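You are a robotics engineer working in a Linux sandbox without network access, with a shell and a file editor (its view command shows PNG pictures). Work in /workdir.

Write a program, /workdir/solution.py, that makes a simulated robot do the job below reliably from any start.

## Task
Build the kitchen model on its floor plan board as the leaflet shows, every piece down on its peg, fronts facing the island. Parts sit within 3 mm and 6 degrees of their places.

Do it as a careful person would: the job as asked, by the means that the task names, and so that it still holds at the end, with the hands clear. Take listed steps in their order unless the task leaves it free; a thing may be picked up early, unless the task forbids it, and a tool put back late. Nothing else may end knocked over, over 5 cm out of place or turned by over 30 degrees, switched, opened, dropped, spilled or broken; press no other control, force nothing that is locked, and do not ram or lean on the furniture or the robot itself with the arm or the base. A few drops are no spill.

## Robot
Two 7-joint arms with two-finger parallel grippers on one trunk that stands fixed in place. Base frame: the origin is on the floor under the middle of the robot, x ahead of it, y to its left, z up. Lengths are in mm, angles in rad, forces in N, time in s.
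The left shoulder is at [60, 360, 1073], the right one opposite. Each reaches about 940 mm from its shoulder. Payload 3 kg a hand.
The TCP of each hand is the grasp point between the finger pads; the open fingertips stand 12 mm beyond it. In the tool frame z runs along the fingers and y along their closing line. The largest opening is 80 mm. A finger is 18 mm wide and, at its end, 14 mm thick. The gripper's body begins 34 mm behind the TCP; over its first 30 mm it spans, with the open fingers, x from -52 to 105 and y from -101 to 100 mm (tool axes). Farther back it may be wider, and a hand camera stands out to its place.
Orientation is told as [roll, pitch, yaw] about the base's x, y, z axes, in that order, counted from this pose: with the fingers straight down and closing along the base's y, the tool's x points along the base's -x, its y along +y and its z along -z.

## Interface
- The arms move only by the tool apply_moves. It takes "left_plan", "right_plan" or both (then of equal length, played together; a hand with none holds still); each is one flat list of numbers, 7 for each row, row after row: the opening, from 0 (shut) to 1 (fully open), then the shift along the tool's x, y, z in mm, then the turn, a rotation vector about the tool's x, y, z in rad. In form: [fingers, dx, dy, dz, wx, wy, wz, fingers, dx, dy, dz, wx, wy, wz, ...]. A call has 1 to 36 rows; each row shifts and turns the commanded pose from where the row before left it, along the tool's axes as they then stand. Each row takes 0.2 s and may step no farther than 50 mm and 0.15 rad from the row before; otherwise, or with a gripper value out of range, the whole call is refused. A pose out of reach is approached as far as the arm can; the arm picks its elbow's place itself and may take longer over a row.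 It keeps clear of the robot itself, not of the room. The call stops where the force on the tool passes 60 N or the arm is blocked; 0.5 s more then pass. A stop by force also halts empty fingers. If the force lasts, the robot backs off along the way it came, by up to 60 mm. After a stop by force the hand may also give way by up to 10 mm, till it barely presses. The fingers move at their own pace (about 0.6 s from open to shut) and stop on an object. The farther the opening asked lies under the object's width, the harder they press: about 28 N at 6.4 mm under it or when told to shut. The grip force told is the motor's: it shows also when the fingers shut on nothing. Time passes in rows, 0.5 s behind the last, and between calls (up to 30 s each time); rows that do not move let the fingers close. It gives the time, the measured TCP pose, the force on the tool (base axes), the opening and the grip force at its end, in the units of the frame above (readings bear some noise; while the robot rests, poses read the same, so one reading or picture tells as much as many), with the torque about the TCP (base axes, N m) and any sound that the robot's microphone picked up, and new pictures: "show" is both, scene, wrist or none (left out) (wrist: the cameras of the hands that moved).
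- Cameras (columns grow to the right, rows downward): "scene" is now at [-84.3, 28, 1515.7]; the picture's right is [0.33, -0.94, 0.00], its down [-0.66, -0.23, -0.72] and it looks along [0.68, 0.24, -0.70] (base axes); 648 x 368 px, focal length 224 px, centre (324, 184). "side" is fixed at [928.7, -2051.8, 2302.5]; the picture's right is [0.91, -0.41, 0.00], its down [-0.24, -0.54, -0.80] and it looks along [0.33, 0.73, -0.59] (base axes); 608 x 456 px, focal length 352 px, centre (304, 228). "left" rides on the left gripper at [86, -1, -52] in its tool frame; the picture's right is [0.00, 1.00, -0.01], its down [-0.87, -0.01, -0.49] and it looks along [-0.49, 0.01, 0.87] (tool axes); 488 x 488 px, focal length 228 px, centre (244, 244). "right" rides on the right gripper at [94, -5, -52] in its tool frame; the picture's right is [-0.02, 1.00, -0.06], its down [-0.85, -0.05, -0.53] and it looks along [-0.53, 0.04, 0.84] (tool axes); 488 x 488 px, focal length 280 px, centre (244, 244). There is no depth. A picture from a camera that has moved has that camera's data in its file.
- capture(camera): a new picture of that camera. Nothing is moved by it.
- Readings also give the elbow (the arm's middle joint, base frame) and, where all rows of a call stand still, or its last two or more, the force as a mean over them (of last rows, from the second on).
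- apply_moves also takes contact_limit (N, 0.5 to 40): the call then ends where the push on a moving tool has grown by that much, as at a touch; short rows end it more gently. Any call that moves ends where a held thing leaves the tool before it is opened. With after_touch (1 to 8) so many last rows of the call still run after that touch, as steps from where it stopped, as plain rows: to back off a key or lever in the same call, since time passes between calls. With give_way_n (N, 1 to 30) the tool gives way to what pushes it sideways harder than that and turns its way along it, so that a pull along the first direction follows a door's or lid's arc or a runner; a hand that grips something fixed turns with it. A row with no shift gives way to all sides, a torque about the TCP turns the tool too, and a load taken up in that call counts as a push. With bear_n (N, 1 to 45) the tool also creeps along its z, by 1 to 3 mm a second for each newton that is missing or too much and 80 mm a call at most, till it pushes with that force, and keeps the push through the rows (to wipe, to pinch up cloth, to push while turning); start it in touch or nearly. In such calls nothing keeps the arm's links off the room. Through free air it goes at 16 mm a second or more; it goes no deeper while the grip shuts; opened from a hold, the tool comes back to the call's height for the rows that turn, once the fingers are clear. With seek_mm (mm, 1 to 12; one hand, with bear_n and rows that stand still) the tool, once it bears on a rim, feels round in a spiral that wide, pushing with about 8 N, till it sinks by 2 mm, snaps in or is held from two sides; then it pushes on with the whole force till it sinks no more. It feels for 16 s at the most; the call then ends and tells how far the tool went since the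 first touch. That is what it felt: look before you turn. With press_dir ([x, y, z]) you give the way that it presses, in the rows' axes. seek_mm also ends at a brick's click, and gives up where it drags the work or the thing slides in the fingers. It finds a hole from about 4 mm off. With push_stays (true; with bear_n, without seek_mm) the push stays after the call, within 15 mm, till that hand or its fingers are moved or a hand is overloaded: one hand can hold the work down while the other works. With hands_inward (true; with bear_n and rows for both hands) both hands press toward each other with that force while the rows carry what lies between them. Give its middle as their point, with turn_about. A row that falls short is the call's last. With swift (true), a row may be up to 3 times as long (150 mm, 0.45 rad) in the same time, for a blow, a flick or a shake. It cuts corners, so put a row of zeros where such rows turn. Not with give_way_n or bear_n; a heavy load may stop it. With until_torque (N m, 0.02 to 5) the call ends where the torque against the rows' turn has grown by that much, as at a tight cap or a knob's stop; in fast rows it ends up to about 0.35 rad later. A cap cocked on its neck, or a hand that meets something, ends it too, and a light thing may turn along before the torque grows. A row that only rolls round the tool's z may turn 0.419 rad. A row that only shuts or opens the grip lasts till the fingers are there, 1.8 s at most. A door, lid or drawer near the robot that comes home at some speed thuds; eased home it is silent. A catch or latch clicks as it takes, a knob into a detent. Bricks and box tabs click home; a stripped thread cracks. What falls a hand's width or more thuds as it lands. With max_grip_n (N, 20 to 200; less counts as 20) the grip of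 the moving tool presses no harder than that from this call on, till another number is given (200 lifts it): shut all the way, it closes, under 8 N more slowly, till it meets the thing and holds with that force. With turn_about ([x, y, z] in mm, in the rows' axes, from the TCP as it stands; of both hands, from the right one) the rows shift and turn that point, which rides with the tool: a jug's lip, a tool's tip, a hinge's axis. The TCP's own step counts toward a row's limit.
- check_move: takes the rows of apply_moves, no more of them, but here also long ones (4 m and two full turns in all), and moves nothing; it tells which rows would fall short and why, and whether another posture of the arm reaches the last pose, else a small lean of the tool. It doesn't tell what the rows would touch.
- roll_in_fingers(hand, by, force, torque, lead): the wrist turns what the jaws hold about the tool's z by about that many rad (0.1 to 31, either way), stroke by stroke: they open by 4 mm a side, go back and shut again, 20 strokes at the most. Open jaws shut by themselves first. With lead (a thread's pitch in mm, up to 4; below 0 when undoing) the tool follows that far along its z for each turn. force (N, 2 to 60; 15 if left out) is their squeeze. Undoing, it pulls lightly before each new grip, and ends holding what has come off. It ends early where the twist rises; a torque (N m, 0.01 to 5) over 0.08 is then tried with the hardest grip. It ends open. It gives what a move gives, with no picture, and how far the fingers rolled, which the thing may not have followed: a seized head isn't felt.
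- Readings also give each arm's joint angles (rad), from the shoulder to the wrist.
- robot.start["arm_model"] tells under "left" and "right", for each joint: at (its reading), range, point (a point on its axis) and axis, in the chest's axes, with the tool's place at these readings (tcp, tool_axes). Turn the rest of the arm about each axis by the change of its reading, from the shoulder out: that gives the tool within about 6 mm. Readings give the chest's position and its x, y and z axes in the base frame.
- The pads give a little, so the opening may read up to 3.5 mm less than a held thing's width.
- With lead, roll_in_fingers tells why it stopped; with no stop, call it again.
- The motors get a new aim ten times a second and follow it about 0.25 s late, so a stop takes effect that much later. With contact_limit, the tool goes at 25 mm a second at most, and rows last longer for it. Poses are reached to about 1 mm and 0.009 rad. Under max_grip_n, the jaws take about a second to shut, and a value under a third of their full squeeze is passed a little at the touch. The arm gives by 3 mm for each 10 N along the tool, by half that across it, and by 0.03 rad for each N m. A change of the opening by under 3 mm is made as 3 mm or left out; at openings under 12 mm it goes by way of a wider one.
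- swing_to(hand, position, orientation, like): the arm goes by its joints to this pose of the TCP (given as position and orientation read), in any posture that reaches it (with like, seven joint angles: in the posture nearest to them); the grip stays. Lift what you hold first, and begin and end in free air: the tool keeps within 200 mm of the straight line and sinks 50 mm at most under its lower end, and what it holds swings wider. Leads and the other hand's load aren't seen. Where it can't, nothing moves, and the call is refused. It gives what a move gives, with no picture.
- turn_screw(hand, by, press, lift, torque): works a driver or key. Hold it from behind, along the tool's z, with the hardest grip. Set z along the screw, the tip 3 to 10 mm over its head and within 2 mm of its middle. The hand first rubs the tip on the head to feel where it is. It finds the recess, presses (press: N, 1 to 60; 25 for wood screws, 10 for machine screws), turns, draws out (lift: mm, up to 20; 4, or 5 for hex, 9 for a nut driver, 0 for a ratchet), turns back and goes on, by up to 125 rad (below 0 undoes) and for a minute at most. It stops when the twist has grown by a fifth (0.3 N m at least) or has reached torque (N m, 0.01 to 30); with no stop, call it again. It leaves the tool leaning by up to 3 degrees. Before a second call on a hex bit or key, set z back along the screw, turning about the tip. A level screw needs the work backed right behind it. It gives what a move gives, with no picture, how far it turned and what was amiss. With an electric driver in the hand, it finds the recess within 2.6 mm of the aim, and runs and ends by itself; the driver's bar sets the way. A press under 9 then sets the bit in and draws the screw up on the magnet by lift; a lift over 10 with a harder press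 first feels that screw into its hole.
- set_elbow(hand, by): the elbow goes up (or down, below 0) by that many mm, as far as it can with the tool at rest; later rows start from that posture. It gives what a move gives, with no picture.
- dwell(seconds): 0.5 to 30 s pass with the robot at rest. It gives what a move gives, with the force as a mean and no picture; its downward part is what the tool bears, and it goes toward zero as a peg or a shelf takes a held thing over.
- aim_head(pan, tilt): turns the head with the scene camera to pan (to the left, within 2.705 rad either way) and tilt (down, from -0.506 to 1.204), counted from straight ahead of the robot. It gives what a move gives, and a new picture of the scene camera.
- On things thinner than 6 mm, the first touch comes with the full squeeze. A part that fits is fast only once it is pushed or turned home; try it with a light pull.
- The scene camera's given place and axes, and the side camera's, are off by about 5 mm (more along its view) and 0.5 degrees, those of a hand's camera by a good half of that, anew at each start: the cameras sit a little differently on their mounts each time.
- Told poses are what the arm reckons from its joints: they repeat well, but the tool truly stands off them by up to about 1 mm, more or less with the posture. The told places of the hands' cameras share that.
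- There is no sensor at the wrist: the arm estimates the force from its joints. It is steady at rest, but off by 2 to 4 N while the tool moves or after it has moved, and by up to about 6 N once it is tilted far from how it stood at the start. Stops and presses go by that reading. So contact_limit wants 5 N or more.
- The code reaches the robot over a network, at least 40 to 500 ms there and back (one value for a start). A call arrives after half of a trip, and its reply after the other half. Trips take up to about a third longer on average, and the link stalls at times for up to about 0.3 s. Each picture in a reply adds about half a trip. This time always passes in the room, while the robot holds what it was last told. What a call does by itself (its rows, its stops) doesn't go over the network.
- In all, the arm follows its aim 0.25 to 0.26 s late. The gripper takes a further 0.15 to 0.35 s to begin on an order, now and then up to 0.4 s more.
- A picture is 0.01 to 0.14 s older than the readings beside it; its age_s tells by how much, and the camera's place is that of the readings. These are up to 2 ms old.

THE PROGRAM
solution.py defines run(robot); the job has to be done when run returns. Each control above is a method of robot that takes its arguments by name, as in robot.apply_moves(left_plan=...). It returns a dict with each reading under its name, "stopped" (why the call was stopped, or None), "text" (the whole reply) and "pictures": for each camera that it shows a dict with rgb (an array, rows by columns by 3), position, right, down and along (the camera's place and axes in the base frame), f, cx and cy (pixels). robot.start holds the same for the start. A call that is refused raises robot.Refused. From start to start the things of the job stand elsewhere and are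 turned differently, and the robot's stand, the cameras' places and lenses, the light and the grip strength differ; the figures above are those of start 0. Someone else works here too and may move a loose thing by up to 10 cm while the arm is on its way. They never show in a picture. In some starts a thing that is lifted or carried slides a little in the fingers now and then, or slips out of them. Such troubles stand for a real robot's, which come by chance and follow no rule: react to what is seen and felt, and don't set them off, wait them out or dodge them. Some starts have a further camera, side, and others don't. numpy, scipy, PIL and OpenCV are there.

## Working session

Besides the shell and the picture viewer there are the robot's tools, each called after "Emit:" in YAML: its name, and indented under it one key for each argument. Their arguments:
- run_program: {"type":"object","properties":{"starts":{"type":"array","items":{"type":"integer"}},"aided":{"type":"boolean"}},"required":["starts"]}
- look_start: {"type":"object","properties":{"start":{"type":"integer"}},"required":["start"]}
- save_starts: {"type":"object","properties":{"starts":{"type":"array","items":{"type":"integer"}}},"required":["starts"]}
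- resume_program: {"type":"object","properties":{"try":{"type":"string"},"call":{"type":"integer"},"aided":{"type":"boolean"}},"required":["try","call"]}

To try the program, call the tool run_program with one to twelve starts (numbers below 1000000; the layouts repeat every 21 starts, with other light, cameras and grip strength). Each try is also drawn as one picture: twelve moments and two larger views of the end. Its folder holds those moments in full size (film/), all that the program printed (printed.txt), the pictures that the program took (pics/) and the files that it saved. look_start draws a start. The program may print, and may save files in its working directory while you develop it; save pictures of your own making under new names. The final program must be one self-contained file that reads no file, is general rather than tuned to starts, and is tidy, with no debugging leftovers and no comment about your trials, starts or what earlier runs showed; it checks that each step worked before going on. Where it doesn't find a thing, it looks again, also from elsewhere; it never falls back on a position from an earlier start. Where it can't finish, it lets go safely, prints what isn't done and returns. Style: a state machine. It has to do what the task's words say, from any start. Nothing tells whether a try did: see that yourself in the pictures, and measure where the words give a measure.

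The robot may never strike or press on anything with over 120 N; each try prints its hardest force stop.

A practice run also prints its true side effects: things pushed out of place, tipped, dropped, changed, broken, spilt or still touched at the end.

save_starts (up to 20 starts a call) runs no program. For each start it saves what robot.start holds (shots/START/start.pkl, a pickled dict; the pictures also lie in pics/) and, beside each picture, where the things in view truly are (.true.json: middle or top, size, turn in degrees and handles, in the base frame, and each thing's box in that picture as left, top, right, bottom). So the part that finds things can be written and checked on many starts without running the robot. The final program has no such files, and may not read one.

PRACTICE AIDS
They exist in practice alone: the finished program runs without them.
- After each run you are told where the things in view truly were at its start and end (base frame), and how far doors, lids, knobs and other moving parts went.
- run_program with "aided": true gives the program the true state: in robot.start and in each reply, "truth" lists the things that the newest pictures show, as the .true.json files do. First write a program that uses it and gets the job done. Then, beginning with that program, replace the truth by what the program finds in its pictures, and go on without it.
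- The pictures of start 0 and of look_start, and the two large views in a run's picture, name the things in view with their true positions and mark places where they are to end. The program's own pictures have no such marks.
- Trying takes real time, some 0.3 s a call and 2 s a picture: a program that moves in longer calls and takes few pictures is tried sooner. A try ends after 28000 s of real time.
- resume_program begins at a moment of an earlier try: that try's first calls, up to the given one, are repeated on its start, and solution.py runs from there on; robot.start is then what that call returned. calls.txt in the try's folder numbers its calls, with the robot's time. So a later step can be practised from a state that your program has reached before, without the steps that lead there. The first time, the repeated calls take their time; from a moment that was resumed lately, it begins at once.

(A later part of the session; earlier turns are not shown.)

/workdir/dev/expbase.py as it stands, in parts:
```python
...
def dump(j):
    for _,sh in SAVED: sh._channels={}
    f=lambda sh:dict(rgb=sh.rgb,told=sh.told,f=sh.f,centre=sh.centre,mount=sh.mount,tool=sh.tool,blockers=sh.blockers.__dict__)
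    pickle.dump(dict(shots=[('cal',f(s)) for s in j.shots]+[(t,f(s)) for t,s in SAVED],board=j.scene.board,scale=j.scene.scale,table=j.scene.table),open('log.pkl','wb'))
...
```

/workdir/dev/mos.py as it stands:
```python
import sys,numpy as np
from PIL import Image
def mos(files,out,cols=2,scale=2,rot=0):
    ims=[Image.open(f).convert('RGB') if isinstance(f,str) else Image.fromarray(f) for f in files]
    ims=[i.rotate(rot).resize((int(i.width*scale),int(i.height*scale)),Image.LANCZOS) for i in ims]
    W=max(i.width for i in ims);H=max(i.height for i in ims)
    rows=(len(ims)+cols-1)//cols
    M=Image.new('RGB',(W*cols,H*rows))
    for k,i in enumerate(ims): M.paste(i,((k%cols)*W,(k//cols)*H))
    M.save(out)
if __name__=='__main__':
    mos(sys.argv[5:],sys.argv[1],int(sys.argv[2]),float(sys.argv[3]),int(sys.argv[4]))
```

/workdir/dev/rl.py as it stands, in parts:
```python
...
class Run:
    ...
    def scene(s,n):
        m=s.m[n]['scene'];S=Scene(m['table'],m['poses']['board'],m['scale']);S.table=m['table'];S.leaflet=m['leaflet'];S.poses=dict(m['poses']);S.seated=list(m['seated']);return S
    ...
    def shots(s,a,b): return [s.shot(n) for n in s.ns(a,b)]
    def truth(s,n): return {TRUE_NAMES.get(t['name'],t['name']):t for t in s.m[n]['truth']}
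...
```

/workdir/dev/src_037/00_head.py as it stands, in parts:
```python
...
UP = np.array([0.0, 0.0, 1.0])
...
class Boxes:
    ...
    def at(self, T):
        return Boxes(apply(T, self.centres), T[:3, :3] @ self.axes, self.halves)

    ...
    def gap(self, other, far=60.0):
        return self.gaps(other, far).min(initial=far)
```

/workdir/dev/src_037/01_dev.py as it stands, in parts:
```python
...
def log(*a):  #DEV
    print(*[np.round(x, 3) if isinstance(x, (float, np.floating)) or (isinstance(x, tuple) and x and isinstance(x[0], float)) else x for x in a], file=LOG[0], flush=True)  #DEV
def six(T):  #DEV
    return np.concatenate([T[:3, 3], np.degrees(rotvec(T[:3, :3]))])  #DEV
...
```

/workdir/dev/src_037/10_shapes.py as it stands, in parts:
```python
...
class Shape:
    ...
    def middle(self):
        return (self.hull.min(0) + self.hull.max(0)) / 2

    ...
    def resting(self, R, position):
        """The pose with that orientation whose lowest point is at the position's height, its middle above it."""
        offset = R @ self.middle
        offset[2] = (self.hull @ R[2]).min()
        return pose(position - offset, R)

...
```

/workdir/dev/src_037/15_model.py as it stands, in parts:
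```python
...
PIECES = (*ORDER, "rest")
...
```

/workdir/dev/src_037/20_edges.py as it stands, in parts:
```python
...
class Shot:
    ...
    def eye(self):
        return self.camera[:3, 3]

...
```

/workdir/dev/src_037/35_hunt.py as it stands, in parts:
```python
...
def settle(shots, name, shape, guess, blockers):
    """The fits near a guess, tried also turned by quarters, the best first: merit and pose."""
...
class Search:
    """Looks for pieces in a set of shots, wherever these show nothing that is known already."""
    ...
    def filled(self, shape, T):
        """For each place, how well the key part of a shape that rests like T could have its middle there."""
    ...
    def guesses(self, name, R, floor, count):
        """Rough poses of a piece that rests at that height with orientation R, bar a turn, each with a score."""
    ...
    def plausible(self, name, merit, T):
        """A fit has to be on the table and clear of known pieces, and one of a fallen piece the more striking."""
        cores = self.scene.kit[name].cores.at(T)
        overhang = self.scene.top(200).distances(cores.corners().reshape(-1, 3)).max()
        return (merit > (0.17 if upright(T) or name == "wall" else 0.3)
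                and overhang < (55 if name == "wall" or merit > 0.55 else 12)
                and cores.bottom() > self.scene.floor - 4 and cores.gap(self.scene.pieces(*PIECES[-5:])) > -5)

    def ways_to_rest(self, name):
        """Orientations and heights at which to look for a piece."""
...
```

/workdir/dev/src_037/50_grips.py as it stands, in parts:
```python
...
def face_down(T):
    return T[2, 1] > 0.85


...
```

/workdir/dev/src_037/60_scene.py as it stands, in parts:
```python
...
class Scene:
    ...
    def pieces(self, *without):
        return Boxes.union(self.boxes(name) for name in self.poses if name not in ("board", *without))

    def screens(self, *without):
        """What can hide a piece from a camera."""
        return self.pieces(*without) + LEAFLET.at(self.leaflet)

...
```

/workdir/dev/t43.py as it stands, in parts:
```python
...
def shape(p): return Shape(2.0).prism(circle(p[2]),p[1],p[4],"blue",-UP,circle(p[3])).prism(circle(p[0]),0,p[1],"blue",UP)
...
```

```bash
cd /workdir/dev; cat src/35_hunt.py
```

```text
CUBE_TURNS = Rotation.create_group("O").as_matrix()


def best_shots(shots, shape, T, blockers, count=6):
    """A few shots that show the shape from close by and from different sides."""
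    points = apply(T, shape.middle + 0.4 * CORNER_SIGNS * shape.size)
    shares = np.array([shot.sees(points, blockers, 6).mean() for shot in shots])
    rays = np.array([shot.eye - points.mean(0) for shot in shots]).reshape(-1, 3)
    worth, chosen = np.sqrt(shares) / np.maximum(np.linalg.norm(rays, axis=1), 200), []
    while len(chosen) < count and worth.max(initial=0) > bool(chosen) / 900:
        i = worth.argmax()
        chosen.append(shots[i])
        worth *= np.clip(np.linalg.norm(unit(rays) - unit(rays[i]), axis=1) / 0.6, 0, 1) ** 0.5
    return chosen


def upright(T):
    return T[2, 2] > 0.99


def settle(shots, name, shape, guess, blockers):
    """The fits near a guess, tried also turned by quarters, the best first: merit and pose."""
    middle, fits = apply(guess, shape.middle), []
    shots = best_shots(shots, shape, guess, blockers, 7)
    sides = np.sort(shape.size[np.argsort(np.abs(guess[2, :3]))[:2]])
    alike = turns_alike(name) if abs(guess[2, 2]) > 0.99 else 1
    propped = name == "wall" and guess[2, 1] > 0.9
    spread = [4, 4, 3 * propped, 0.08 * propped, 0.08 * propped, 0.15 * (alike < 3)]
    for yaw in np.arange(0, 6.2 / alike, np.pi / 2 if sides[1] < 1.3 * sides[0] else np.pi)[:1 if propped else 4]:
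        T = fit_pose(shots, shape, nudged(guess, np.array([0, 0, 0, 0, 0, yaw]), middle), blockers, spread, (4, 2.5, 1.5))
        fits.append((merit_of(shots, shape, T, blockers), T))
    return sorted(fits, key=lambda fit: -fit[0])


def refit(shots, name, shape, T, blockers):
    """The fit near a pose: at its height and lean, unless the shots clearly show others. Gives merit and pose."""
    yaw = 0.1 * (turns_alike(name) < 3 or not upright(T))
    level = fit_pose(shots, shape, T, blockers, [3, 3, 0, 0, 0, yaw], (5, 3, 1.5))
    merit = merit_of(shots, shape, level, blockers, True)
    leans = [np.zeros(3), *(0.2 * QUARTERS @ rot_z(-yaw_of(T)))][:1 if merit > 0.6 else 5]
    guesses = [nudged(level, np.array([0, 0, 2 * lean.any(), *lean]), apply(level, shape.middle)) for lean in leans]
    leaning = max((fit_pose(shots, shape, guess, blockers, [4, 4, 5, 0.15, 0.15, yaw], (8, 6, 4, 2.5, 1.5))
                   for guess in guesses), key=lambda fit: merit_of(shots, shape, fit, blockers))
    other = merit_of(shots, shape, leaning, blockers, True)
    log("  refit", name, len(shots), merit, other, six(inv(level) @ leaning))  #DEV
    return (other, leaning) if other > max(merit + 0.15, 1.3 * merit, 0.4) else (merit, level)


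def key_tones(shape):
    return ("dark", "stone") if shape.key[1] == "dark" else (shape.key[1],)


class Gauge:
    """Tells roughly, for many poses near a point at once, how well a shot shows a shape there."""

    def __init__(self, shot, shape, point, blockers):
        self.shot, pixels = shot, np.mgrid[:shot.rgb.shape[1], :shot.rgb.shape[0]].T
        self.free = shot.free_of(blockers[(blockers.centres - point) @ unit(shot.eye - point) > 10])
        dy, dx = np.gradient(np.log(cv2.GaussianBlur(np.float32(shot.rgb), (0, 0), 0.8) + 20), axis=(0, 1))
        edges = np.sum((dx + 1j * dy) ** 2, 2) / (np.sum(dx * dx + dy * dy, 2) + 0.08 ** 2)
        self.edges = cv2.GaussianBlur(np.float32(np.dstack([edges.real, edges.imag])), (0, 0), 1.5)
        self.rims = shape.samples[np.linspace(0, len(shape.samples) - 1, 70).astype(int)]
        spots = np.linspace(0, len(shape.skin) - 1, 40).astype(int)
        self.skin, self.tones = shape.skin[spots], shape.skin_tones[spots]
        self.patches = {tone: shot.likeness(tone, pixels) * (1 - (tone == "dark") * shot.likeness("wood", pixels))
                        for tone in set(self.tones)}

    def sums(self, poses):
        """For each pose: how much of the outline and of the faces is borne out, and how much of them is in view."""
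        turns, origins = poses[:, :3, :3].transpose(0, 2, 1), poses[:, None, :3, 3]
        eyes = np.einsum("pij,pj->pi", turns, self.shot.eye - origins[:, 0])
        rim, ahead, spots = (self.shot.project(points @ turns + origins)
                             for points in (self.rims[:, 0], self.rims[:, 0] + self.rims[:, 1], self.skin[:, 0]))
        first, second, shown = (eyes @ rows[:, i].T > np.sum(rows[:, 0] * rows[:, i], 1)
                                for rows, i in ((self.rims, 2), (self.rims, 3), (self.skin, 1)))
        edges = -(sample(self.edges, rim) @ [1, 1j] * (unit(ahead - rim) @ [1, -1j]) ** 2).real
        tones = sum(sample(patch, spots) * (self.tones == tone) for tone, patch in self.patches.items())
        outline, shown = (first != second) * sample(self.free, rim), shown * sample(self.free, spots)
        return np.array([[np.sum(edges * outline, 1), np.sum(tones * shown, 1)], [outline.sum(1), shown.sum(1)]])


def rough_poses(shots, shape, point, blockers, tries=5000, kept=48):
    """The poses near a point, any way up, that suit the shots best. The better of many tries are shaken into place."""
    chance, pivot = np.random.default_rng(0), pose(shape.key[0].centres[0])
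    gauges = [Gauge(shot, shape, point, blockers) for shot in shots]
    poses = np.tile(pose(point), (tries, 1, 1))
    poses[:, :3, :3] = Rotation.random(tries, chance).as_matrix()
    poses[:, :3, 3] += chance.normal(0, 0.11 * shape.size.max(), (tries, 3))
    for step in (0.3, 0.3, 0.2, 0.2, 0.1, 0.1, 0):
        scores, amounts = sum(gauge.sums(poses @ inv(pivot)) for gauge in gauges)
        scores = np.sum(scores / (amounts + 10), 0)
        best = np.argsort(-scores)[:kept] if len(poses) == tries else scores.reshape(kept, -1).argmax(1) + 24 * np.arange(kept)
        poses = np.repeat(poses[best[np.argsort(-scores[best])]], 24, 0)
        jolts = chance.normal(0, step, (len(poses), 6)) * np.resize(np.linspace(0, 1, 24), len(poses))[:, None]
        poses[:, :3, :3] = Rotation.from_rotvec(jolts[:, :3]).as_matrix() @ poses[:, :3, :3]
        poses[:, :3, 3] += 18 * jolts[:, 3:]
    return poses[::24] @ inv(pivot)


def tumbled(shots, shape, point, blockers):
    """The best fit of a shape that lies near a point, any way up: merit and pose."""
    shots = best_shots(shots, shape, pose(point - shape.key[0].centres[0]), blockers, 7)
    if len(shots) < 3:
        return 0.0, pose(point)

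    def best_of(guesses):
        fits = [fit_pose(shots, shape, guess, blockers, [4, 4, 4, 0.2, 0.2, 0.2], (5, 3, 2, 1.5)) for guess in guesses]
        return max(((merit_of(shots, shape, fit, blockers), fit) for fit in fits), key=lambda fit: fit[0])

    T, sides = best_of(rough_poses(shots, shape, point, blockers)[:8])[1], shape.key[0].extents()[0]
    pivot = pose(shape.middle if np.linalg.norm(shape.middle - shape.key[0].centres) < 4 else shape.key[0].centres[0])
    return best_of(T @ pivot @ pose(R=R) @ inv(pivot) for R in CUBE_TURNS if np.all(np.abs(R) @ sides < 1.35 * sides))


def sag_of(shape, held, down):
    """How far a held piece can slide that way (in the tool frame) and still be between the pads."""
    return np.clip(8 - np.min(apply(held, shape.hull) @ down), 0, 30)


def fit_slide(shot, shape, held, blockers, pick):
    """The pose of a held piece in the tool frame if the shot clearly shows that it has slid, else None.

    It slides downwards, as the hand stands now or as it has stood since the pick.
    """
    ends = unit(-np.array([shot.tool[2, :3], pick[2, :3]]) * [1, 0, 1])
    downs = unit(np.linspace(*ends, 1 + round(2 * np.linalg.norm(ends[1] - ends[0]))))
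    bulk = ramp(shape.size.max(), 20, 35)       # a very small piece shows only how far it has dropped
    aside = 0.8 + 2.2 * bulk

    def fitted(shift, turn, spread, reaches):
        guess = shot.tool @ pose(R=rot([0, bulk * turn, 0])) @ shifted(held, shift)
        return fit_pose([shot], shape, guess, blockers, spread, reaches, shot.tool)

    def likelihood(fit):
        change = inv(shot.tool) @ fit @ inv(held)
        drop = max(0, *downs @ change[:3, 3])
        return (merit_of([shot], shape, fit, blockers) - (np.sum(change[:3, 3] ** 2) - drop ** 2) / (8 * aside) ** 2
                - min(drop, 8) / 250 - (apart(change, np.eye(4))[1] / 1.5) ** 2)

    starts = [(np.zeros(3), turn) for turn in (0, -0.15, 0.15, -0.3, 0.3)]
    starts += [(drop * down, turn) for down in downs for drop in np.arange(5, sag_of(shape, held, down), 6)
               for turn in (0, -0.2, 0.2)]
    kept = fitted(*starts[0], [0.3, 0.3, 0.3, 0.002, 0.004, 0.002], (3, 2, 1.5))
    slid = max([kept] + [fitted(*start, [aside, 0.3, 3, 0.002, bulk / 10, 0.002], (12, 8, 5, 3, 1.5)) for start in starts],
               key=likelihood)
    before, after = (merit_of([shot], shape, fit, blockers, True) for fit in (kept, slid))
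    now = pinched(inv(shot.tool) @ slid @ inv(held)) @ held
    moved = np.linalg.norm(apply(now, shape.hull) - apply(held, shape.hull), axis=1).max()
    log("held", before, six(inv(shot.tool) @ kept @ inv(held)), after, six(now @ inv(held)), moved)  #DEV
    fit_slide.last = before, after, moved, now  #DEV
    return now if moved > 1.8 and after > max(before + 0.1 + min(moved, 12) / 100, 0.45) else None


class Search:
    """Looks for pieces in a set of shots, wherever these show nothing that is known already."""

    STEP, MARGIN = 2.5, 60

    def __init__(self, shots, scene, fallen):
        self.shots, self.scene, self.fallen = shots, scene, fallen
        half = np.array(TABLE_SIZE) / 2 + 10
        self.grid = np.float32(apply(scene.table, level_grid(-half, half, self.STEP, 0)) * [1, 1, 0])
        self.free = [shot.free_of(scene.screens() + scene.boxes("board")[1:]) for shot in shots]
        self.soft = [cv2.GaussianBlur(shot.rgb, (0, 0), 1.0) for shot in shots]
        self._layers = {}

    def layer(self, tone, height):
        """For each place at that height, how much the shots show that tone there, or which way their edges run.

        The map has an empty margin round the grid.
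        """
        key = tone, 3 * round(height / 3)
        if key not in self._layers:
            points, total, weights = self.grid + key[1] * UP, 0.0, 0.03
            for shot, free, soft in zip(self.shots, self.free, self.soft):
                pixels = shot.project(points)
                weight = sample(free, pixels) * np.minimum(1, 300 / np.linalg.norm(points - shot.eye, axis=2)) ** 3
                if tone == "edge":
                    dy, dx = np.gradient(np.log(np.float32(sample(soft, pixels)) + 20), axis=(0, 1))
                    values = np.sum((dx + 1j * dy) ** 2, 2) / (np.sum(dx * dx + dy * dy, 2) + 0.045 ** 2)
                else:
                    values = shot.likeness(tone, pixels)
                total, weights = total + weight * values, weights + weight
            self._layers[key] = np.pad(total / weights, self.MARGIN).astype(np.complex64 if tone == "edge" else np.float32)
        return self._layers[key]

    def filled(self, shape, T):
        """For each place, how well the key part of a shape that rests like T could have its middle there."""
        box, tone = shape.key[0].at(T), shape.key[1]
        if box.top() < shape.boxes.at(T).top() - 10 and tone == "dark":
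            return ndimage.gaussian_filter(self.layer("plain", box.top()), 6)
        shares = (0.85 if "plain" in shape.tones else -0.55, 0.85)
        low, high = (np.minimum(1, sum(self.layer(tone, box.centres[0, 2] + share * box.extents()[0, 2])
                                       for tone in key_tones(shape))) for share in shares)
        if tone == "wood":      # the wall may hide all of its rest but one end
            rim = self.MARGIN + 16
            return ndimage.maximum_filter(np.pad(ndimage.gaussian_filter(np.sqrt(low * high), 1.5)[rim:-rim, rim:-rim], rim), 41)
        blur = 0.45 * box.extents()[0, :2].min() / self.STEP
        return ndimage.gaussian_filter(np.sqrt(low * high), blur, mode="constant")

    def guesses(self, name, R, floor, count):
        """Rough poses of a piece that rests at that height with orientation R, bar a turn, each with a score."""
        shape = self.scene.kit[name]
        T = shape.resting(R, floor * UP)
        T = shifted(T, -shape.key[0].at(T).centres[0] * [1, 1, 0])
        filled = self.filled(shape, T)[self.MARGIN:-self.MARGIN, self.MARGIN:-self.MARGIN]
        rows, columns = np.nonzero(filled > 0.35)
        places = self.grid[rows, columns] + shape.key[0].at(T).centres
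        free = self.scene.pieces("rest").distances(places) > 0.3 * shape.size.min()
        free &= (self.scene.floor_at(places) < floor + 2) & (self.scene.floor_at(places, 25) > floor - 11)
        rows, columns = rows[free], columns[free]
        rims = shape.samples[np.abs(shape.samples[:, 1] @ R[2]) < 0.4]
        rims = rims[~shape.cores.hide(shape.middle + 1e5 * R[2], rims[:, 0])]
        rims = rims[::max(1, len(rims) // 48)]
        points, tangents = apply(T, rims[:, 0]), rims[:, 1] @ R.T @ [1, 1j, 0]
        weights = np.where((rims[:, 2:4] @ R[2]).max(1) > 0.9, 1.0, 0.6)
        layers = [self.layer("edge", z).ravel() for z in points[:, 2]]
        patches = shape.skin[:, 1] @ R[2] > 0.9
        patches &= ~np.isin(shape.skin_tones, (shape.key[1], "plain", "stone"))
        spots = apply(T, shape.skin[patches, 0])
        tones = [self.layer(tone, z).ravel() for tone, z in zip(shape.skin_tones[patches], spots[:, 2])]
        stride = self.grid.shape[1] + 2 * self.MARGIN
        cells = (rows + self.MARGIN) * stride + columns + self.MARGIN
        alike = max(turns_alike(name), 2 * (name in CABINETS)) if abs(R[2, 2]) > 0.99 else 1
        yaws = np.arange(0, 6.27 / alike, min(0.26, 8 / np.linalg.norm(np.abs(R[:2]) @ shape.size)))
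        scores = np.zeros((len(yaws), len(cells)), np.float32)
        for score, turn in zip(scores, np.exp(1j * yaws)):
            offsets = np.round(points @ [1, 1j, 0] * turn / self.STEP)
            for layer, offset, way in zip(layers, offsets, np.complex64(weights * np.conj(tangents * turn) ** 2)):
                score -= (layer[cells + int(offset.imag * stride + offset.real)] * way).real
            for layer, offset in zip(tones, np.round(spots @ [1, 1j, 0] * turn / self.STEP)):
                score += 0.4 * weights.sum() / len(spots) * layer[cells + int(offset.imag * stride + offset.real)]
        best = (0.1 + scores.max(0) / weights.sum()) * np.minimum(filled[rows, columns], 0.6 if len(spots) else 0.8)
        for _ in range(min(count, len(cells))):
            i = best.argmax()
            if best[i] > 0.05:
                turn = self.scene.table[:3, :3] @ rot_z(yaws[scores[:, i].argmax()])
                yield best[i], pose(self.grid[rows[i], columns[i]], turn) @ T
            best[np.hypot(rows - rows[i], columns - columns[i]) * self.STEP < max(22, 0.4 * np.median(shape.size))] = 0

    def candidates(self, name, ways, count):
        """The best fits of a piece that rests in one of these ways (orientation, height): merit and pose."""
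        guesses = sorted((g for way in ways for g in self.guesses(name, *way, count)), key=lambda g: -g[0])
        poses = [T for score, T in guesses[:count + len(ways)] if score > 0.45 * guesses[0][0]]
        shape, screens = self.scene.kit[name], self.scene.screens()
        fits = [settle(self.shots, name, shape, T, screens)[0] for T in poses]
        head_for_foot = pose(shape.size[2] * UP, rot([0, np.pi, 0]))
        return fits + [settle(self.shots, name, shape, T @ head_for_foot, screens)[0]
                       for merit, T in fits if name == "wall" and face_down(T) and merit > 0.5]

    def lumps(self, shape, count):
        """Points round which the shots show the tones of the shape's key part, at any height."""
        heights, radius = self.scene.floor + np.arange(3, 90, 6), np.median(shape.key[0].extents())
        volume = np.array([np.minimum(1, sum(self.layer(tone, z) for tone in key_tones(shape))) ** 4 for z in heights])
        volume = volume[:, self.MARGIN:-self.MARGIN, self.MARGIN:-self.MARGIN]
        volume = ndimage.gaussian_filter(volume, 0.5 * radius / np.array([6, self.STEP, self.STEP]), mode="constant")
        points, least = self.grid + np.float32(heights[:, None, None, None] * UP), 0.3 * volume.max()
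        for _ in range(count):
            i = np.unravel_index(volume.argmax(), volume.shape)
            log("  lump", points[i], volume[i])  #DEV
            if volume[i] > least:
                yield points[i]
            volume[np.linalg.norm(points - points[i], axis=3) < 2 * radius] = 0

    def plausible(self, name, merit, T):
        """A fit has to be on the table and clear of known pieces, and one of a fallen piece the more striking."""
        cores = self.scene.kit[name].cores.at(T)
        overhang = self.scene.top(200).distances(cores.corners().reshape(-1, 3)).max()
        return (merit > (0.17 if upright(T) or name == "wall" else 0.3)
                and overhang < (55 if name == "wall" or merit > 0.55 else 12)
                and cores.bottom() > self.scene.floor - 4 and cores.gap(self.scene.pieces(*PIECES[-5:])) > -5)

    def ways_to_rest(self, name):
        """Orientations and heights at which to look for a piece."""
        floor = self.scene.floor
        ways = [(np.eye(3), floor)]
        if self.fallen:
            ways = list(itertools.product(standing_turns(name), (floor, floor + (BOARD_TOP + 2) * self.scene.scale)))
        if name == "wall":
            ways += [(np.eye(3), floor + 9.5)] + [(rot([np.radians(roll), 0, 0]), floor) for roll in (78, 88, 98)]
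        return ways

    def fits(self, name, count):
        """The plausible fits of a piece: merit and pose. A fallen one may lean on anything."""
        shape, fits = self.scene.kit[name], self.candidates(name, self.ways_to_rest(name), count)
        if self.fallen and name in ORDER:
            leaning = [tumbled(self.shots, shape, point, self.scene.screens()) for point in self.lumps(shape, count)]
            fits += [(0.82 * merit, T) for merit, T in leaning if merit > 0.4]
        return [fit for fit in fits if self.plausible(name, *fit)]

    def find(self, names):
        """Shares the places that fit out among pieces that look alike; gives merit and pose by name."""
        found = [(merit, i, T) for i, name in enumerate(names) for merit, T in self.fits(name, len(names) + 1)]
        sites, best = [], {}
        for merit, i, T in sorted(found, key=lambda fit: -fit[0]):
            boxes = self.scene.boxes(names[i], T)
            j = next((j for j, site in enumerate(sites) if site.gap(boxes) < -3), len(sites))
            sites += [boxes] * (j == len(sites))
            best.setdefault((i, j), (merit, T))
        merits = np.zeros((len(names), len(sites)))
        for (i, j), (merit, _) in best.items():
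            merits[i, j] = merit
        log(names, merits.round(2).tolist())  #DEV
        return {names[i]: best[i, j] for i, j in zip(*linear_sum_assignment(-merits)) if (i, j) in best}
```

```bash
cd /workdir/dev; cat src/20_edges.py
```

```text
# ---------------------------------------------------------------- pictures and edge fitting

class Shot:
    """A picture of a hand camera. `mount` is that camera's calibration, shared by all its shots."""

    def __init__(self, picture, mount, tool, blockers):
        self.rgb, self.mount, self.tool, self.blockers = np.asarray(picture["rgb"]), mount, tool, blockers
        u, _, v = np.linalg.svd(np.array([picture["right"], picture["down"], picture["along"]], float).T)
        self.told = pose(picture["position"], u @ v)
        self.f, self.centre = picture["f"], np.array([picture["cx"] - 0.5, picture["cy"] - 0.5])
        self.white = np.percentile(self.rgb[::8, ::8], 60, axis=(0, 1))
        self._channels, self._likeness = {}, {}

    @property
    def camera(self):
        return self.told @ pose(self.mount[:3], rot(self.mount[3:6]))

    @property
    def eye(self):
        return self.camera[:3, 3]

    def unscreened(self):
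        """The same shot, for looking at the hand itself."""
        shot = copy.copy(self)
        shot.blockers = Boxes()
        return shot

    def project(self, points, camera=None):
        local = apply(inv(self.camera if camera is None else camera), points)
        return self.centre + self.f * local[..., :2] / np.maximum(local[..., 2:], 1e-3)

    def rays(self, pixels):
        local = (np.asarray(pixels, float) - self.centre) / self.f
        return np.concatenate([local, np.ones_like(local[..., :1])], -1) @ self.camera[:3, :3].T

    def on_plane(self, pixels, height):
        rays = self.rays(pixels)
        return self.eye + rays * (height - self.eye[2]) / np.minimum(rays[..., 2:], -1e-3)

    def frames(self, pixels, border=3):
        return np.all((pixels > border) & (pixels < np.array(self.rgb.shape[1::-1]) - 1 - border), -1)

    def sees(self, points, blockers=Boxes(), border=3):
        seen = self.frames(self.project(points), border)
        seen[seen] = ~(self.blockers + blockers).hide(self.eye, points[seen])
        return seen

    def channel(self, name, pixels):
        """The colour, brightness, woodiness or redness at these pixels."""
        if name == "colour":
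            return np.float32(sample(self.rgb, pixels))
        step = np.float32(0.01 if name == "grey" else 0.0002)
        if name not in self._channels:
            r, g, b = cv2.split(cv2.GaussianBlur(self.rgb / np.float32(self.white), (0, 0), 0.6))
            image = self.rgb.mean(2) if name == "grey" else (r - b) / (r + b + 0.2) if name == "wood" else r - g
            self._channels[name] = np.int16(image / step)
        return step * sample(self._channels[name], pixels)

    def balance(self, table, blockers):
        """Takes the table's colour in this picture for white."""
        x, y = np.array(TABLE_SIZE) / 2
        pixels = np.mgrid[4:self.rgb.shape[1]:8, 4:self.rgb.shape[0]:8].reshape(2, -1).T
        points = self.on_plane(pixels, table[2, 3])
        seen = np.all(np.abs(apply(inv(table), points)[:, :2]) < [x, y], 1) & self.sees(points, blockers)
        if seen.sum() > 100:
            self.white = np.percentile(self.rgb[pixels[seen, 1], pixels[seen, 0]], 62, axis=0)
            self._channels, self._likeness = {}, {}
        return self

    def likeness(self, tone, pixels):
        """How much these pixels look like a surface of that tone, from 0 to 1."""
        if tone not in self._likeness:
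            r, g, b = cv2.split(cv2.GaussianBlur(np.float32(self.rgb / self.white), (0, 0), 0.7))
            grey, red = (r + g + b) / 3, ramp((r - g) / (r + g + 0.2), 0.2, 0.3)
            if tone == "stone":
                image = speckle(grey)
            elif tone == "near stone":
                image = np.maximum(speckle(grey), cv2.resize(speckle(cv2.pyrDown(grey)), grey.shape[::-1]))
            elif tone == "wood":
                image = ramp((r - b) / (r + b + 0.2), 0.08, 0.16) * ramp(r, 0.3, 0.45) * (1 - red)
            elif tone == "red":
                image = red
            elif tone == "near red":    # a stool's seat has a sheen in the hand
                image = np.maximum(red, ramp((r - 2 * g + np.minimum(g, b)) / (r + g + 0.2), 0.06, 0.12))
            elif tone == "blue":
                image = ramp((b - r) / (r + b + 0.2), 0.1, 0.22)
            else:
                image = ramp(grey, 0.65, 0.42) if tone == "dark" else ramp(grey, 0.35, 0.55)
            self._likeness[tone] = np.uint8(255 * image + 0.5)
        return sample(self._likeness[tone], pixels) / np.float32(255)

    def free_of(self, boxes):
        """A mask of the pixels that show neither the hand nor one of the boxes."""
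        mask = np.pad(np.ones(np.array(self.rgb.shape[:2]) - 6, np.uint8), 3)
        corners = (self.blockers + boxes).corners()
        ahead = apply(inv(self.camera), corners)[..., 2].max(1) > 5
        for outline in np.clip(self.project(corners[ahead]), -2e4, 2e4):
            cv2.fillConvexPoly(mask, cv2.convexHull(np.int32(np.round(outline))), 0)
        return mask


def sample(image, pixels):
    """Bilinear values of an image at an array of pixels."""
    flat = np.clip(pixels, -9, 9999).reshape(-1, 2).astype(np.float32)
    padded = np.concatenate([flat, np.zeros((512 - len(flat) % 512, 2), np.float32)]).reshape(-1, 512, 2)
    values = cv2.remap(image, padded, None, cv2.INTER_LINEAR, borderMode=cv2.BORDER_REPLICATE)
    return values.reshape((-1,) + image.shape[2:])[:len(flat)].reshape(pixels.shape[:-1] + image.shape[2:])


def speckle(grey):
    """How speckled a picture is at each pixel, from 0 to 1."""
    grain = np.sqrt(np.abs(cv2.cornerMinEigenVal(np.log(grey + 0.25), 5)))
    return ramp(cv2.GaussianBlur(grain, (0, 0), 1.5), 0.018, 0.04)


def edge_response(shot, tone, pixels, normals, offsets):
    """How much the picture looks like the edge of that tone at each offset along the outward normals.

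    The offsets step by half a pixel. A response over 1 is a clear edge.
    """
    wide = np.concatenate([offsets[0] + np.arange(-4, 0) / 2, offsets, offsets[-1] + np.arange(1, 5) / 2])
    band = np.arange(-4, 5.0) if tone == "stone" else np.arange(-1, 2.0)
    sideways = band[:, None, None, None] * (normals[:, None, ::-1] * [1, -1])
    name = {"dark": "grey", "line": "grey", "wood": "wood", "red": "red"}.get(tone, "colour")
    lines = shot.channel(name, pixels[:, None] + wide[:, None] * normals[:, None] + sideways)
    if tone == "stone":
        busy = np.linalg.norm(lines[:, :, 2:] - lines[:, :, :-2], axis=3).mean(0)
        return (busy[:, 3:-3] - 1.5 * busy[:, 6:]) / (0.04 * lines.mean((0, 2, 3))[:, None] + 2)
    profile = lines.mean(0)
    step = profile[:, 5:-3] - profile[:, 3:-5]
    if tone == "line":
        sides = np.minimum(profile[:, 7:-1], profile[:, 1:-7]) * 0.5 + (profile[:, 7:-1] + profile[:, 1:-7]) * 0.25
        return (sides - profile[:, 4:-4]) / (0.06 * profile.mean(1, keepdims=True) + 2)
    if tone == "dark":
        inside = ndimage.uniform_filter1d(profile[:, :-8], 3, axis=1)
        return step / (0.08 * profile.max(1, keepdims=True) + 4) * (inside < 0.72 * profile[:, 8:] + 0.1 * step)
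    if name == "colour":
        return np.linalg.norm(step, axis=2) / (0.04 * profile.mean((1, 2))[:, None] + 4)
    return -step / 0.035


def find_edges(shot, tone, pixels, normals, reach):
    """Offsets along the normals of the best edges within reach, and which were found at all."""
    offsets = np.arange(-np.ceil(reach * 2) - 1, np.ceil(reach * 2) + 2) / 2
    response = edge_response(shot, tone, pixels, normals, offsets)
    before, here, after = response[:, :-2], response[:, 1:-1], response[:, 2:]
    peaks = (here >= before) & (here > after) & (here > 1)
    merit = peaks * np.sqrt(np.abs(here)) * np.exp(-0.5 * (offsets[1:-1] / reach) ** 2)
    best = np.arange(len(pixels)), merit.argmax(1)
    bend = np.minimum(before[best] - 2 * here[best] + after[best], -1e-6)
    return offsets[1:-1][best[1]] + np.clip(0.25 * (before[best] - after[best]) / bend, -0.25, 0.25), peaks[best]


def outline_in(shot, shape, T, blockers):
    """The shape's visible edge samples in a shot: own points, tones, pixels and outward normals."""
    eye = apply(inv(T), shot.eye)
    points, tangents, inwards, tones = shape.outline(eye)
    world = apply(T, points)
    seen = shot.sees(world, blockers, 4)
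    seen[seen] = ~shape.cores.hide(eye, points[seen])
    points, tones, world = points[seen], tones[seen], world[seen]
    pixels, ahead, inside = shot.project(
        np.array([world, world + tangents[seen] @ T[:3, :3].T, world + inwards[seen] @ T[:3, :3].T]))
    normals = unit((ahead - pixels)[:, ::-1] * [1, -1])
    normals[np.sum(normals * (inside - pixels), 1) > 0] *= -1
    return points, tones, pixels, normals


class Match:
    """The edges of a shape that were found in one shot."""

    def __init__(self, shot, shape, T, blockers, reach):
        points, tones, pixels, normals = outline_in(shot, shape, T, blockers)
        offsets, found = np.zeros(len(points)), np.zeros(len(points), bool)
        for tone in set(tones):
            pick = tones == tone
            offsets[pick], found[pick] = find_edges(shot, tone, pixels[pick], normals[pick], reach)
        self.shot, self.expected = shot, len(points)
        self.points, self.normals, self.offsets = points[found], normals[found], offsets[found]
        self.targets = np.sum(pixels * normals, 1)[found] + self.offsets
        self.unseen = tones[~found], (pixels + 3 * normals)[~found]

    def due(self, lenient):
        """How many edges ought to show. Leniently, none is due before a background of its own tone."""
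        tones, beyond = self.unseen
        return self.expected - sum(np.sum(self.shot.likeness(tone, beyond[tones == tone]) > 0.5)
                                   for tone in ("dark", "stone") if lenient and tone in tones)

    def errors(self, T, camera=None):
        return np.sum(self.shot.project(apply(T, self.points), camera) * self.normals, 1) - self.targets


def robust_solve(errors, x, spread, width, rounds=3):
    """Gauss-Newton with a redescending loss of that width (px) and a prior of that spread around zero."""
    free = np.flatnonzero(spread)
    x = np.array(x, float)
    now = errors(x)
    slopes = np.array([(errors(x + 1e-3 * spread[i] * np.eye(len(x))[i]) - now) / 1e-3 for i in free]).T
    for _ in range(rounds):
        weights = 2.0 / (1 + (now / width) ** 2) ** 2
        normal = slopes.T @ (slopes * weights[:, None]) + np.eye(len(free))
        step = -np.linalg.solve(normal, slopes.T @ (weights * now) + x[free] / spread[free])
        x[free] += step * spread[free]
        now = now + slopes @ step
    return x


def agreement(shots, shape, T, blockers=Boxes(), slack=1.2, lenient=False):
    """The share of a shape's visible edges that the shots show at that pose, and how many are visible."""
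    matches = [Match(shot, shape, T, blockers, slack) for shot in shots]
    expected = sum(m.due(lenient) for m in matches)
    return sum(np.sum(np.abs(m.offsets) < slack) for m in matches) / max(expected, 1), expected


def skin_likeness(shots, shape, T, blockers):
    """How far the shape's visible faces have their tones at that pose, from 0 to 1."""
    values = [[0.5]]
    for shot in shots:
        eye = apply(inv(T), shot.eye)
        points, normals = shape.skin[:, 0], shape.skin[:, 1]
        world = apply(T, points)
        seen = (np.sum(unit(eye - points) * normals, 1) > 0.25) & shot.sees(world, blockers)
        seen[seen] = ~shape.cores.hide(eye, points[seen])
        for tone in set(shape.skin_tones[seen]):
            near = tone in ("stone", "red") and np.linalg.norm(eye - shape.middle) < 0.65 * shot.f
            values.append(shot.likeness("near " * int(near) + tone, shot.project(world[seen & (shape.skin_tones == tone)])))
    return np.concatenate(values).mean()


def front_likeness(shots, shape, T, blockers):
    """The correlation of the shape's front with the shots, and how well that front is in view (0 to 1)."""
    if shape.marks is None:
        return 0.0, 0.0
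    points, normal, light = shape.marks
    world, total, weights = apply(T, points), 0.0, 1e-6
    for shot in shots:
        ray = shot.eye - world.mean(0)
        facing = unit(ray) @ T[:3, :3] @ normal
        if facing > 0.2:
            seen = shot.sees(world, blockers)
            if min(seen[light > 0].mean(), seen[light == 0].mean()) > 0.45:
                grey = shot.channel("grey", shot.project(world[seen])) / shot.white.mean()
                weight = (facing * shot.f / np.linalg.norm(ray)) ** 2
                total += weight * np.cov(grey, light[seen])[0, 1] / (np.hypot(grey.std(), 0.02) * light[seen].std())
                weights += weight
    return total / weights, min(1.0, weights / 0.15)


def hollow_likeness(shots, shape, T, blockers):
    """How far the walls of the shape's hollows are darker than their rims, and how well they are in view (0 to 1)."""
    shades = [[]]
    for shot in shots:
        rays = unit(apply(inv(T), shot.eye) - shape.hollows[:, 0])
        rows = shape.hollows[np.einsum("nfi,ni->nf", shape.hollows[:, 2:], rays).min(1) > 0.3]
        if len(rows):
            rim, wall = apply(T, rows[:, 0]), apply(T, rows[:, 1])
            light, dark = (shot.channel("grey", shot.project(points)) / shot.white.mean() + 0.05 for points in (rim, wall))
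            shades.append(ramp(light / dark, 1.06, 1.3)[shot.sees(rim, blockers)])
    shades = np.concatenate(shades)
    return shades.sum() / max(len(shades), 1), min(1.0, len(shades) / 20)


def front_missing(shots, shape, T, blockers):
    """Whether the shots have a good view of where the front should be, and don't show it."""
    likeness, in_view = front_likeness(shots, shape, T, blockers)
    return in_view > 0.8 and likeness < 0.12


def merit_of(shots, shape, T, blockers, lenient=False):
    """How well the shots show the shape at that pose: about 1 at best, under 0.3 where it isn't."""
    matches = [Match(shot, shape, T, blockers, 2.0) for shot in shots]
    edges = sum(np.exp(-0.5 * m.offsets ** 2).sum() for m in matches) / (sum(m.due(lenient) for m in matches) + 8)
    signs = [sign(shots, shape, T, blockers) for sign in (front_likeness, hollow_likeness)]
    return edges * ramp(skin_likeness(shots, shape, T, blockers), 0.3, 0.85) * np.prod(
        [1 + 0.7 * in_view * (min(likeness, 0.8) - 0.5) for likeness, in_view in signs])


def fit_pose(shots, shape, T, blockers, spread, reaches=(6, 3, 1.5), frame=None):
    """Moves a shape onto its edges in the shots.

    spread tells how far it may be off: three shifts along and three turns about the axes of the
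    frame, which else stands upright in the shape's middle. What has no spread is held.
    """
    frame = pose(apply(T, shape.middle)) if frame is None else frame
    own = inv(frame) @ T

    def moved(x):
        return frame @ pose(x[:3], rot(x[3:])) @ own

    x = np.zeros(6)
    for reach in reaches:
        matches = [m for m in (Match(shot, shape, moved(x), blockers, reach) for shot in shots) if len(m.points)]
        if not matches:
            break
        cameras = [m.shot.camera for m in matches]

        def errors(x):
            placed = moved(x)
            return np.concatenate([m.errors(placed, camera) for m, camera in zip(matches, cameras)])

        x = robust_solve(errors, x, np.array(spread, float), max(0.5 * reach, 0.7))
    return moved(x)


def share_in_view(shot, shape, T, blockers):
    """The share of a shape's outline that nothing hides from the shot."""
    return len(outline_in(shot, shape, T, blockers)[0]) / max(1, len(shape.outline(apply(inv(T), shot.eye))[0]))


def slack_of(shot, point, distance=2.5):
    """That distance at the point, in pixels."""
    return distance * shot.f / np.linalg.norm(shot.eye - point)
```

```bash
cd /workdir/dev; cat > t70.py <<'E'
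from rl import *
R=Run('037_start126')
ns=R.ns(); print(ns[:45])
for a,b,nn in ((ns[16],ns[38],ns[39]),(438,459,462),(470,486,489)):
    S=R.scene(nn); shots=R.shots(a,b)
    s=Search(shots,S,a>400); shape=S.kit['rest']
    T=shape.resting(np.eye(3),S.floor*UP); box=shape.key[0].at(T); print(shape.key[0].centres,shape.key[0].halves,shape.tones if len(set(shape.tones))<4 and 0 else set(shape.tones))
    f=s.filled(shape,T); print('filled max',f.max())
    for R_,fl in s.ways_to_rest('rest'):
      for sc,g in s.guesses('rest',R_,fl,2):
        m,F=settle(shots,'rest',shape,g,S.screens())[0]
        print(' guess',round(sc,2),six(g),'->',round(m,2),six(F),s.plausible('rest',m,F),shape.cores.at(F).gap(S.pieces(*PIECES[-5:])))
    print('wall',six(S.poses['wall']),S.middle('wall'))
print(PIECES)
E
python3 t70.py; grep -n '"rest"' src/15_model.py src/10_shapes.py; sed -n 60,143p src/15_model.py
```

```text
[6, 8, 10, 12, 17, 20, 23, 26, 29, 32, 38, 41, 44, 47, 50, 53, 56, 59, 62, 65, 68, 71, 74, 77, 80, 83, 86, 89, 92, 95, 98, 103, 106, 109, 117, 120, 123, 126, 129, 135, 138, 141, 144, 147, 150]
[[0.   0.   4.25]] [[52.   26.    4.25]] {np.str_('wood')}
filled max 0.9278104
 guess 0.47 [791.78 414.87 735.85   0.     0.    57.84] -> 0.13 [791.29 410.76 735.85   0.     0.    59.72] False 0.8048212918810584
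 guess 0.36 [821.4  398.16 735.85   0.     0.   140.63] -> 0.0 [821.92 397.62 735.85   0.     0.   140.63] False -12.231750118294961
wall [763.67 407.17 776.36  91.92  47.04  38.78] [804.35 377.45 760.21]
[[0.   0.   4.25]] [[52.   26.    4.25]] {np.str_('wood')}
filled max 0.9941549
 guess 0.37 [790.97 595.97 735.85   0.     0.    85.44] -> 0.1 [791.06 596.87 735.85   0.     0.    89.61] False -13.16158046578819
 guess 0.37 [790.77 641.25 735.85   0.     0.    89.38] -> 0.0 [790.77 641.25 735.85   0.     0.    89.38] False -13.321006511567909
wall [713.61 633.16 771.34  69.63  69.04  68.47] [766.05 632.47 764.32]
[[0.   0.   4.25]] [[52.   26.    4.25]] {np.str_('wood')}
filled max 0.9932501
 guess 0.36 [798.51 639.63 735.85   0.     0.    97.26] -> 0.0 [798.51 639.63 735.85   0.     0.    97.26] False -13.326812636992727
 guess 0.35 [773.3  596.44 735.85   0.     0.    89.38] -> 0.75 [773.4  597.86 735.85   0.     0.    89.33] True 0.41577514027294526
wall [713.64 634.04 771.49  70.04  68.87  68.73] [766.07 633.38 764.38]
('corner', 'narrow cabinet', 'drawers', 'dishwasher', 'sink', 'wide cabinet', 'wall', 'microwave', 'fridge', 'oven', 'pantry', 'island', 'slab', 'bowl', 'hob', 'left stool', 'right stool', 'rest')
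src/15_model.py:28:PIECES = (*ORDER, "rest")
src/15_model.py:30:FAMILIES = (ORDER[7:11], ("wall",), ("island",), ORDER[:6], ("slab",), ("hob",), ("bowl",), STOOLS, ("rest",))
src/15_model.py:106:    "rest": Shape(4.0).prism(rectangle(104, 52), 0, 8.5, "wood").prism(rectangle(90, 6), 8.5, 27)})
src/15_model.py:122:    return {name: shape if name == "rest" else shape.scaled(scale) for name, shape in {**SHAPES, "board": BOARD}.items()}
src/15_model.py:135:    return 24 if name in ("bowl", *STOOLS) else 2 if name in ("corner", "island", "hob", "rest") else 1
src/15_model.py:140:    rolls = {"wall": (0, 180, -90), "slab": (0, 180), "bowl": (0, 80, 180), "rest": (0,)}.get(
src/15_model.py:142:    sideways = () if turns_alike(name) > 2 or name in ("slab", "rest", "hob") else (90, -90)[:3 - turns_alike(name)]
def cabinet_shape(name):
    width, height = CABINETS[name][:2]
    outline = rectangle(width, DEPTH)
    if height == TALL:
        shape, top = Shape().prism(outline, 0, TALL, "dark"), TALL
    else:
        top = LOW - 3.5
        shape = Shape().prism(outline, 0, top, "dark", UP).prism(outline, top, LOW, "stone", -UP)
    shape.hollowed(socket_outline(name), 0, -UP)
    if name == "sink":
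        shape.uncover(shape.skin[:, 1, 2] > 0.9)
    return shape.fronted(FRONTS[name], top) if name in FRONTS else shape


def island_shape():
    shape = Shape().prism(rectangle(76, 44), 0, 43, "dark")
    shape.hollowed(socket_outline("island"), 0, -UP).hollowed(rectangle(55, 27.6), 43, UP)
    rims = [span for side in (-1, 1) for span in ((27.5 * side, 38 * side, -22, 22, 36, 43),
                                                  (-38, 38, 13.8 * side, 22 * side, 36, 43))]
    shape.boxes = Boxes.spanning((-38, 38, -22, 22, 0, 36.5), *rims)
    return shape


def slab_shape():
    x = np.linspace(-41, 41, 7)
    plate = np.concatenate([np.column_stack([x, -28.5 + 7 * (x / 41) ** 2]),
                            [[41.1, 3], [41, 28.5], [14, 28.6], [-14, 28.6], [-41, 28.5], [-41.1, 3]]])
    return (Shape(2.0).prism(rectangle(54, 26, 0, 3.5), 0, 6).prism(plate, 6, 10.5, "stone")
            .prism(rectangle(35, 12, 0, 14.5), 10.5, 15, "wood").prism(circle(2.5, 0, -12.7, 8), 10.5, 15, "wood"))


def hob_shape():
    shape = Shape(2.5).prism(rectangle(49.4, 23.5), 0, 9, "steel").printed(rectangle(11.6, 18.3), 9, "dark")
    for x, y in itertools.product((-15, 15), (-5, 5)):
        shape.printed(circle(4.7, x, y, 8), 9, "dark")
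    shape.key = shape.boxes, "stone"
    return shape


SHAPES = {name: cabinet_shape(name) for name in CABINETS}
SHAPES.update({
    "wall": Shape(4.0).prism(rectangle(98, 16), 0, TALL, "plain").prism(rectangle(98, 14, 0, -15), 68, TALL, "dark",
                                                                        (0, 1, 0)),
    "island": island_shape(), "slab": slab_shape(), "hob": hob_shape(),
    "bowl": Shape(2.0).prism(circle(7, sides=28), 0, 14.9, "blue", upper=circle(8.8, sides=28))
                      .hollowed(circle(7.2, sides=8), 14.9, UP, 1.0),
    "rest": Shape(4.0).prism(rectangle(104, 52), 0, 8.5, "wood").prism(rectangle(90, 6), 8.5, 27)})
SHAPES.update(dict.fromkeys(STOOLS, Shape().prism(circle(10), 0, 1.6, "steel", UP)
                            .prism(circle(10), 1.6, 8, "steel", -UP, circle(5)).prism(circle(2.4, sides=8), 8, 29, "steel")
                            .prism(circle(9.9), 29.2, 37.4, "red")))
BOARD, PADS = board_shape(), pads_shape()
TABLE = Shape(12.0).prism(rectangle(*TABLE_SIZE), -1, 0, "plain")
LEAFLET_PLACE = pose((70, -35, 0))
LEAFLET = Boxes.spanning((0, 160, -440, 0, 0, 325)).at(pose(R=rot([0, 0.52, 0])))
WALL_GAP = 29.0             # between the table's left edge and the room's wall
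BACKSTOP = TABLE_SIZE[1] / 2 + WALL_GAP
ROOM = Boxes.spanning(      # round the table: the room's wall, and the things on the other tables
    (-1500, 1500, 478, 700, -700, 1500), (-200, 900, -900, -560, -40, 320), (303, 900, -900, 480, -40, 320))


def kit_at(scale):
    """The shapes of a kit of that size; the wall's wooden rest isn't part of the model."""
    return {name: shape if name == "rest" else shape.scaled(scale) for name, shape in {**SHAPES, "board": BOARD}.items()}


def earlier(name):
    return PIECES[:PIECES.index(name)]


def peg_height(name):
    return 16.0 if name == "wall" else PEG_HEIGHT


def turns_alike(name):
    """In how many turns about its upright axis a piece looks and fits the same."""
    return 24 if name in ("bowl", *STOOLS) else 2 if name in ("corner", "island", "hob", "rest") else 1


def standing_turns(name):
    """The ways a piece can be set down and picked up again, upright first."""
    rolls = {"wall": (0, 180, -90), "slab": (0, 180), "bowl": (0, 80, 180), "rest": (0,)}.get(
        name, (0, 90, 180) if turns_alike(name) > 1 else (0, 90, -90, 180))
    sideways = () if turns_alike(name) > 2 or name in ("slab", "rest", "hob") else (90, -90)[:3 - turns_alike(name)]
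    return [rot([np.radians(a), 0, 0]) for a in rolls] + [rot([0, np.radians(a), 0]) for a in sideways]
```

```bash
cd /workdir/dev; cat > t71.py <<'E'
from rl import *
import re,sys
LOG[0]=open('/dev/null','w')
def searches(run):
    """(first pic, last pic, next pic) of the SEARCH states"""
    out=[];cur=None;pend=None
    for l in open(glob.glob('/workdir/runs/'+run)[0]+'/log.txt'):
        if l.startswith('=='):
            if cur: pend=cur
            cur=[] if 'SEARCH' in l else None
        m=re.match(r'  pic (\d+)',l)
        if m:
            if pend: out.append((pend[0],pend[-1],int(m[1])));pend=None
            if cur is not None: cur.append(int(m[1]))
    return out
if __name__=='__main__':
  C=[]
  for d in sorted(glob.glob('/workdir/runs/0[123]*_start*')):
    run=d.split('/')[-1]
    if run[:3]<'019' or not glob.glob(d+'/shots.pkl') or not glob.glob(d+'/log.txt') or not glob.glob(d+'/pics/*.png'): continue
    try: R=Run(run)
    except Exception as e: continue
    for a,b,n in searches(run):
        if n in R.m and n in R.f and R.m[n]['scene'] and 'wall' in R.m[n]['scene']['poses'] and face_down(R.m[n]['scene']['poses']['wall']):
            t=[R.truth(k).get('rest') for k in R.ns(a,b)];t=[x for x in t if x]
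            C.append((run,a,b,n));print(run,a,b,n,'rest' in R.m[n]['scene']['poses'],t and (t[-1]['centre'],t[-1]['yaw']))
  pickle.dump(C,open('/tmp/C71.pkl','wb'))
E
python3 t71.py
```

```text
019_start20 56 132 139 True []
019_start20 172 193 196 True []
019_start20 229 247 251 True []
019_start20 265 280 284 True []
019_start20 298 316 320 True []
019_start20 334 352 355 True []
019_start21 59 144 147 True []
019_start21 197 218 223 True []
019_start21 244 266 269 True []
019_start21 282 303 306 True []
019_start21 328 341 345 True []
019_start22 57 139 144 True []
019_start22 174 192 195 True []
019_start26 56 159 165 True []
019_start26 179 197 201 True []
019_start26 214 232 236 True []
019_start26 256 271 274 True []
019_start26 306 324 327 True []
019_start26 337 353 356 True []
019_start26 370 385 388 True []
019_start29 59 134 143 True []
019_start29 157 182 185 True []
019_start34 56 172 179 True []
019_start34 210 228 231 True []
019_start34 255 267 270 True []
019_start34 290 305 308 True []
019_start35 56 160 163 True []
019_start35 176 194 197 True []
019_start35 200 215 218 True []
019_start35 232 250 253 True []
019_start35 267 285 289 True []
019_start35 292 310 314 True []
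019_start35 328 346 349 True []
020_start43 57 139 144 True []
020_start43 196 443 446 True []
020_start43 446 684 687 True ([808.0, 331.0, 761.0], -123.0)
020_start43 687 998 1001 True ([808.0, 331.0, 761.0], -123.0)
020_start43 1001 1313 1316 True ([808.0, 331.0, 761.0], -123.0)
020_start43 1316 1561 1564 True ([808.0, 331.0, 761.0], -123.0)
020_start43 1564 1867 1870 True []
020_start47 56 164 167 True []
020_start47 346 368 376 True []
020_start47 406 421 424 True []
020_start50 59 134 139 True []
020_start50 161 176 183 True []
020_start50 304 319 322 True []
022_start51 263 321 328 True []
022_start51 455 476 479 True []
022_start51 512 766 769 True []
022_start51 769 1085 1088 True []
024_start76 57 250 253 True ([560.0, 306.0, 759.0], -117.0)
024_start76 384 405 408 True ([560.0, 306.0, 759.0], -117.0)
024_start76 490 508 511 True ([560.0, 306.0, 759.0], -118.0)
024_start77 57 156 159 True ([877.0, 365.0, 743.0], -40.0)
024_start77 371 389 393 True []
024_start77 408 423 426 True []
024_start77 497 516 519 True []
024_start77 532 547 551 True []
024_start77 565 583 587 True []
024_start77 601 617 620 True []
025_start83 56 133 139 True []
025_start83 164 188 197 True []
025_start83 335 350 354 True []
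025_start83 387 405 408 True []
025_start83 423 441 445 True []
025_start83 448 466 470 True []
025_start83 484 499 503 True []
025_start83 517 535 539 True []
025_start85 60 150 153 True []
025_start85 432 456 459 True []
025_start89 60 176 179 True []
025_start89 241 263 271 True []
025_start89 422 443 450 True []
025_start89 482 500 503 True []
037_start123 416 480 485 True []
037_start123 485 537 544 True []
037_start125 56 138 143 True []
037_start125 218 233 237 True []
037_start125 375 396 399 True []
037_start126 56 159 162 False []
037_start126 438 459 462 False []
037_start126 470 486 489 False []
037_start126 497 512 515 False []
037_start126 523 539 542 True []
037_start126 573 594 597 True []
037_start126 611 629 633 True []
037_start126 667 701 704 False []
037_start126 715 732 735 False []
037_start126 743 758 761 False []
037_start126 769 785 788 False []
037_start126 803 821 825 True []
037_start126 838 857 863 True []
037_start126 878 896 899 True []
037_start126 914 932 935 True []
037_start127 57 132 140 True []
037_start127 195 218 223 True []
037_start127 326 346 351 True []
037_start127 487 508 511 True []
```

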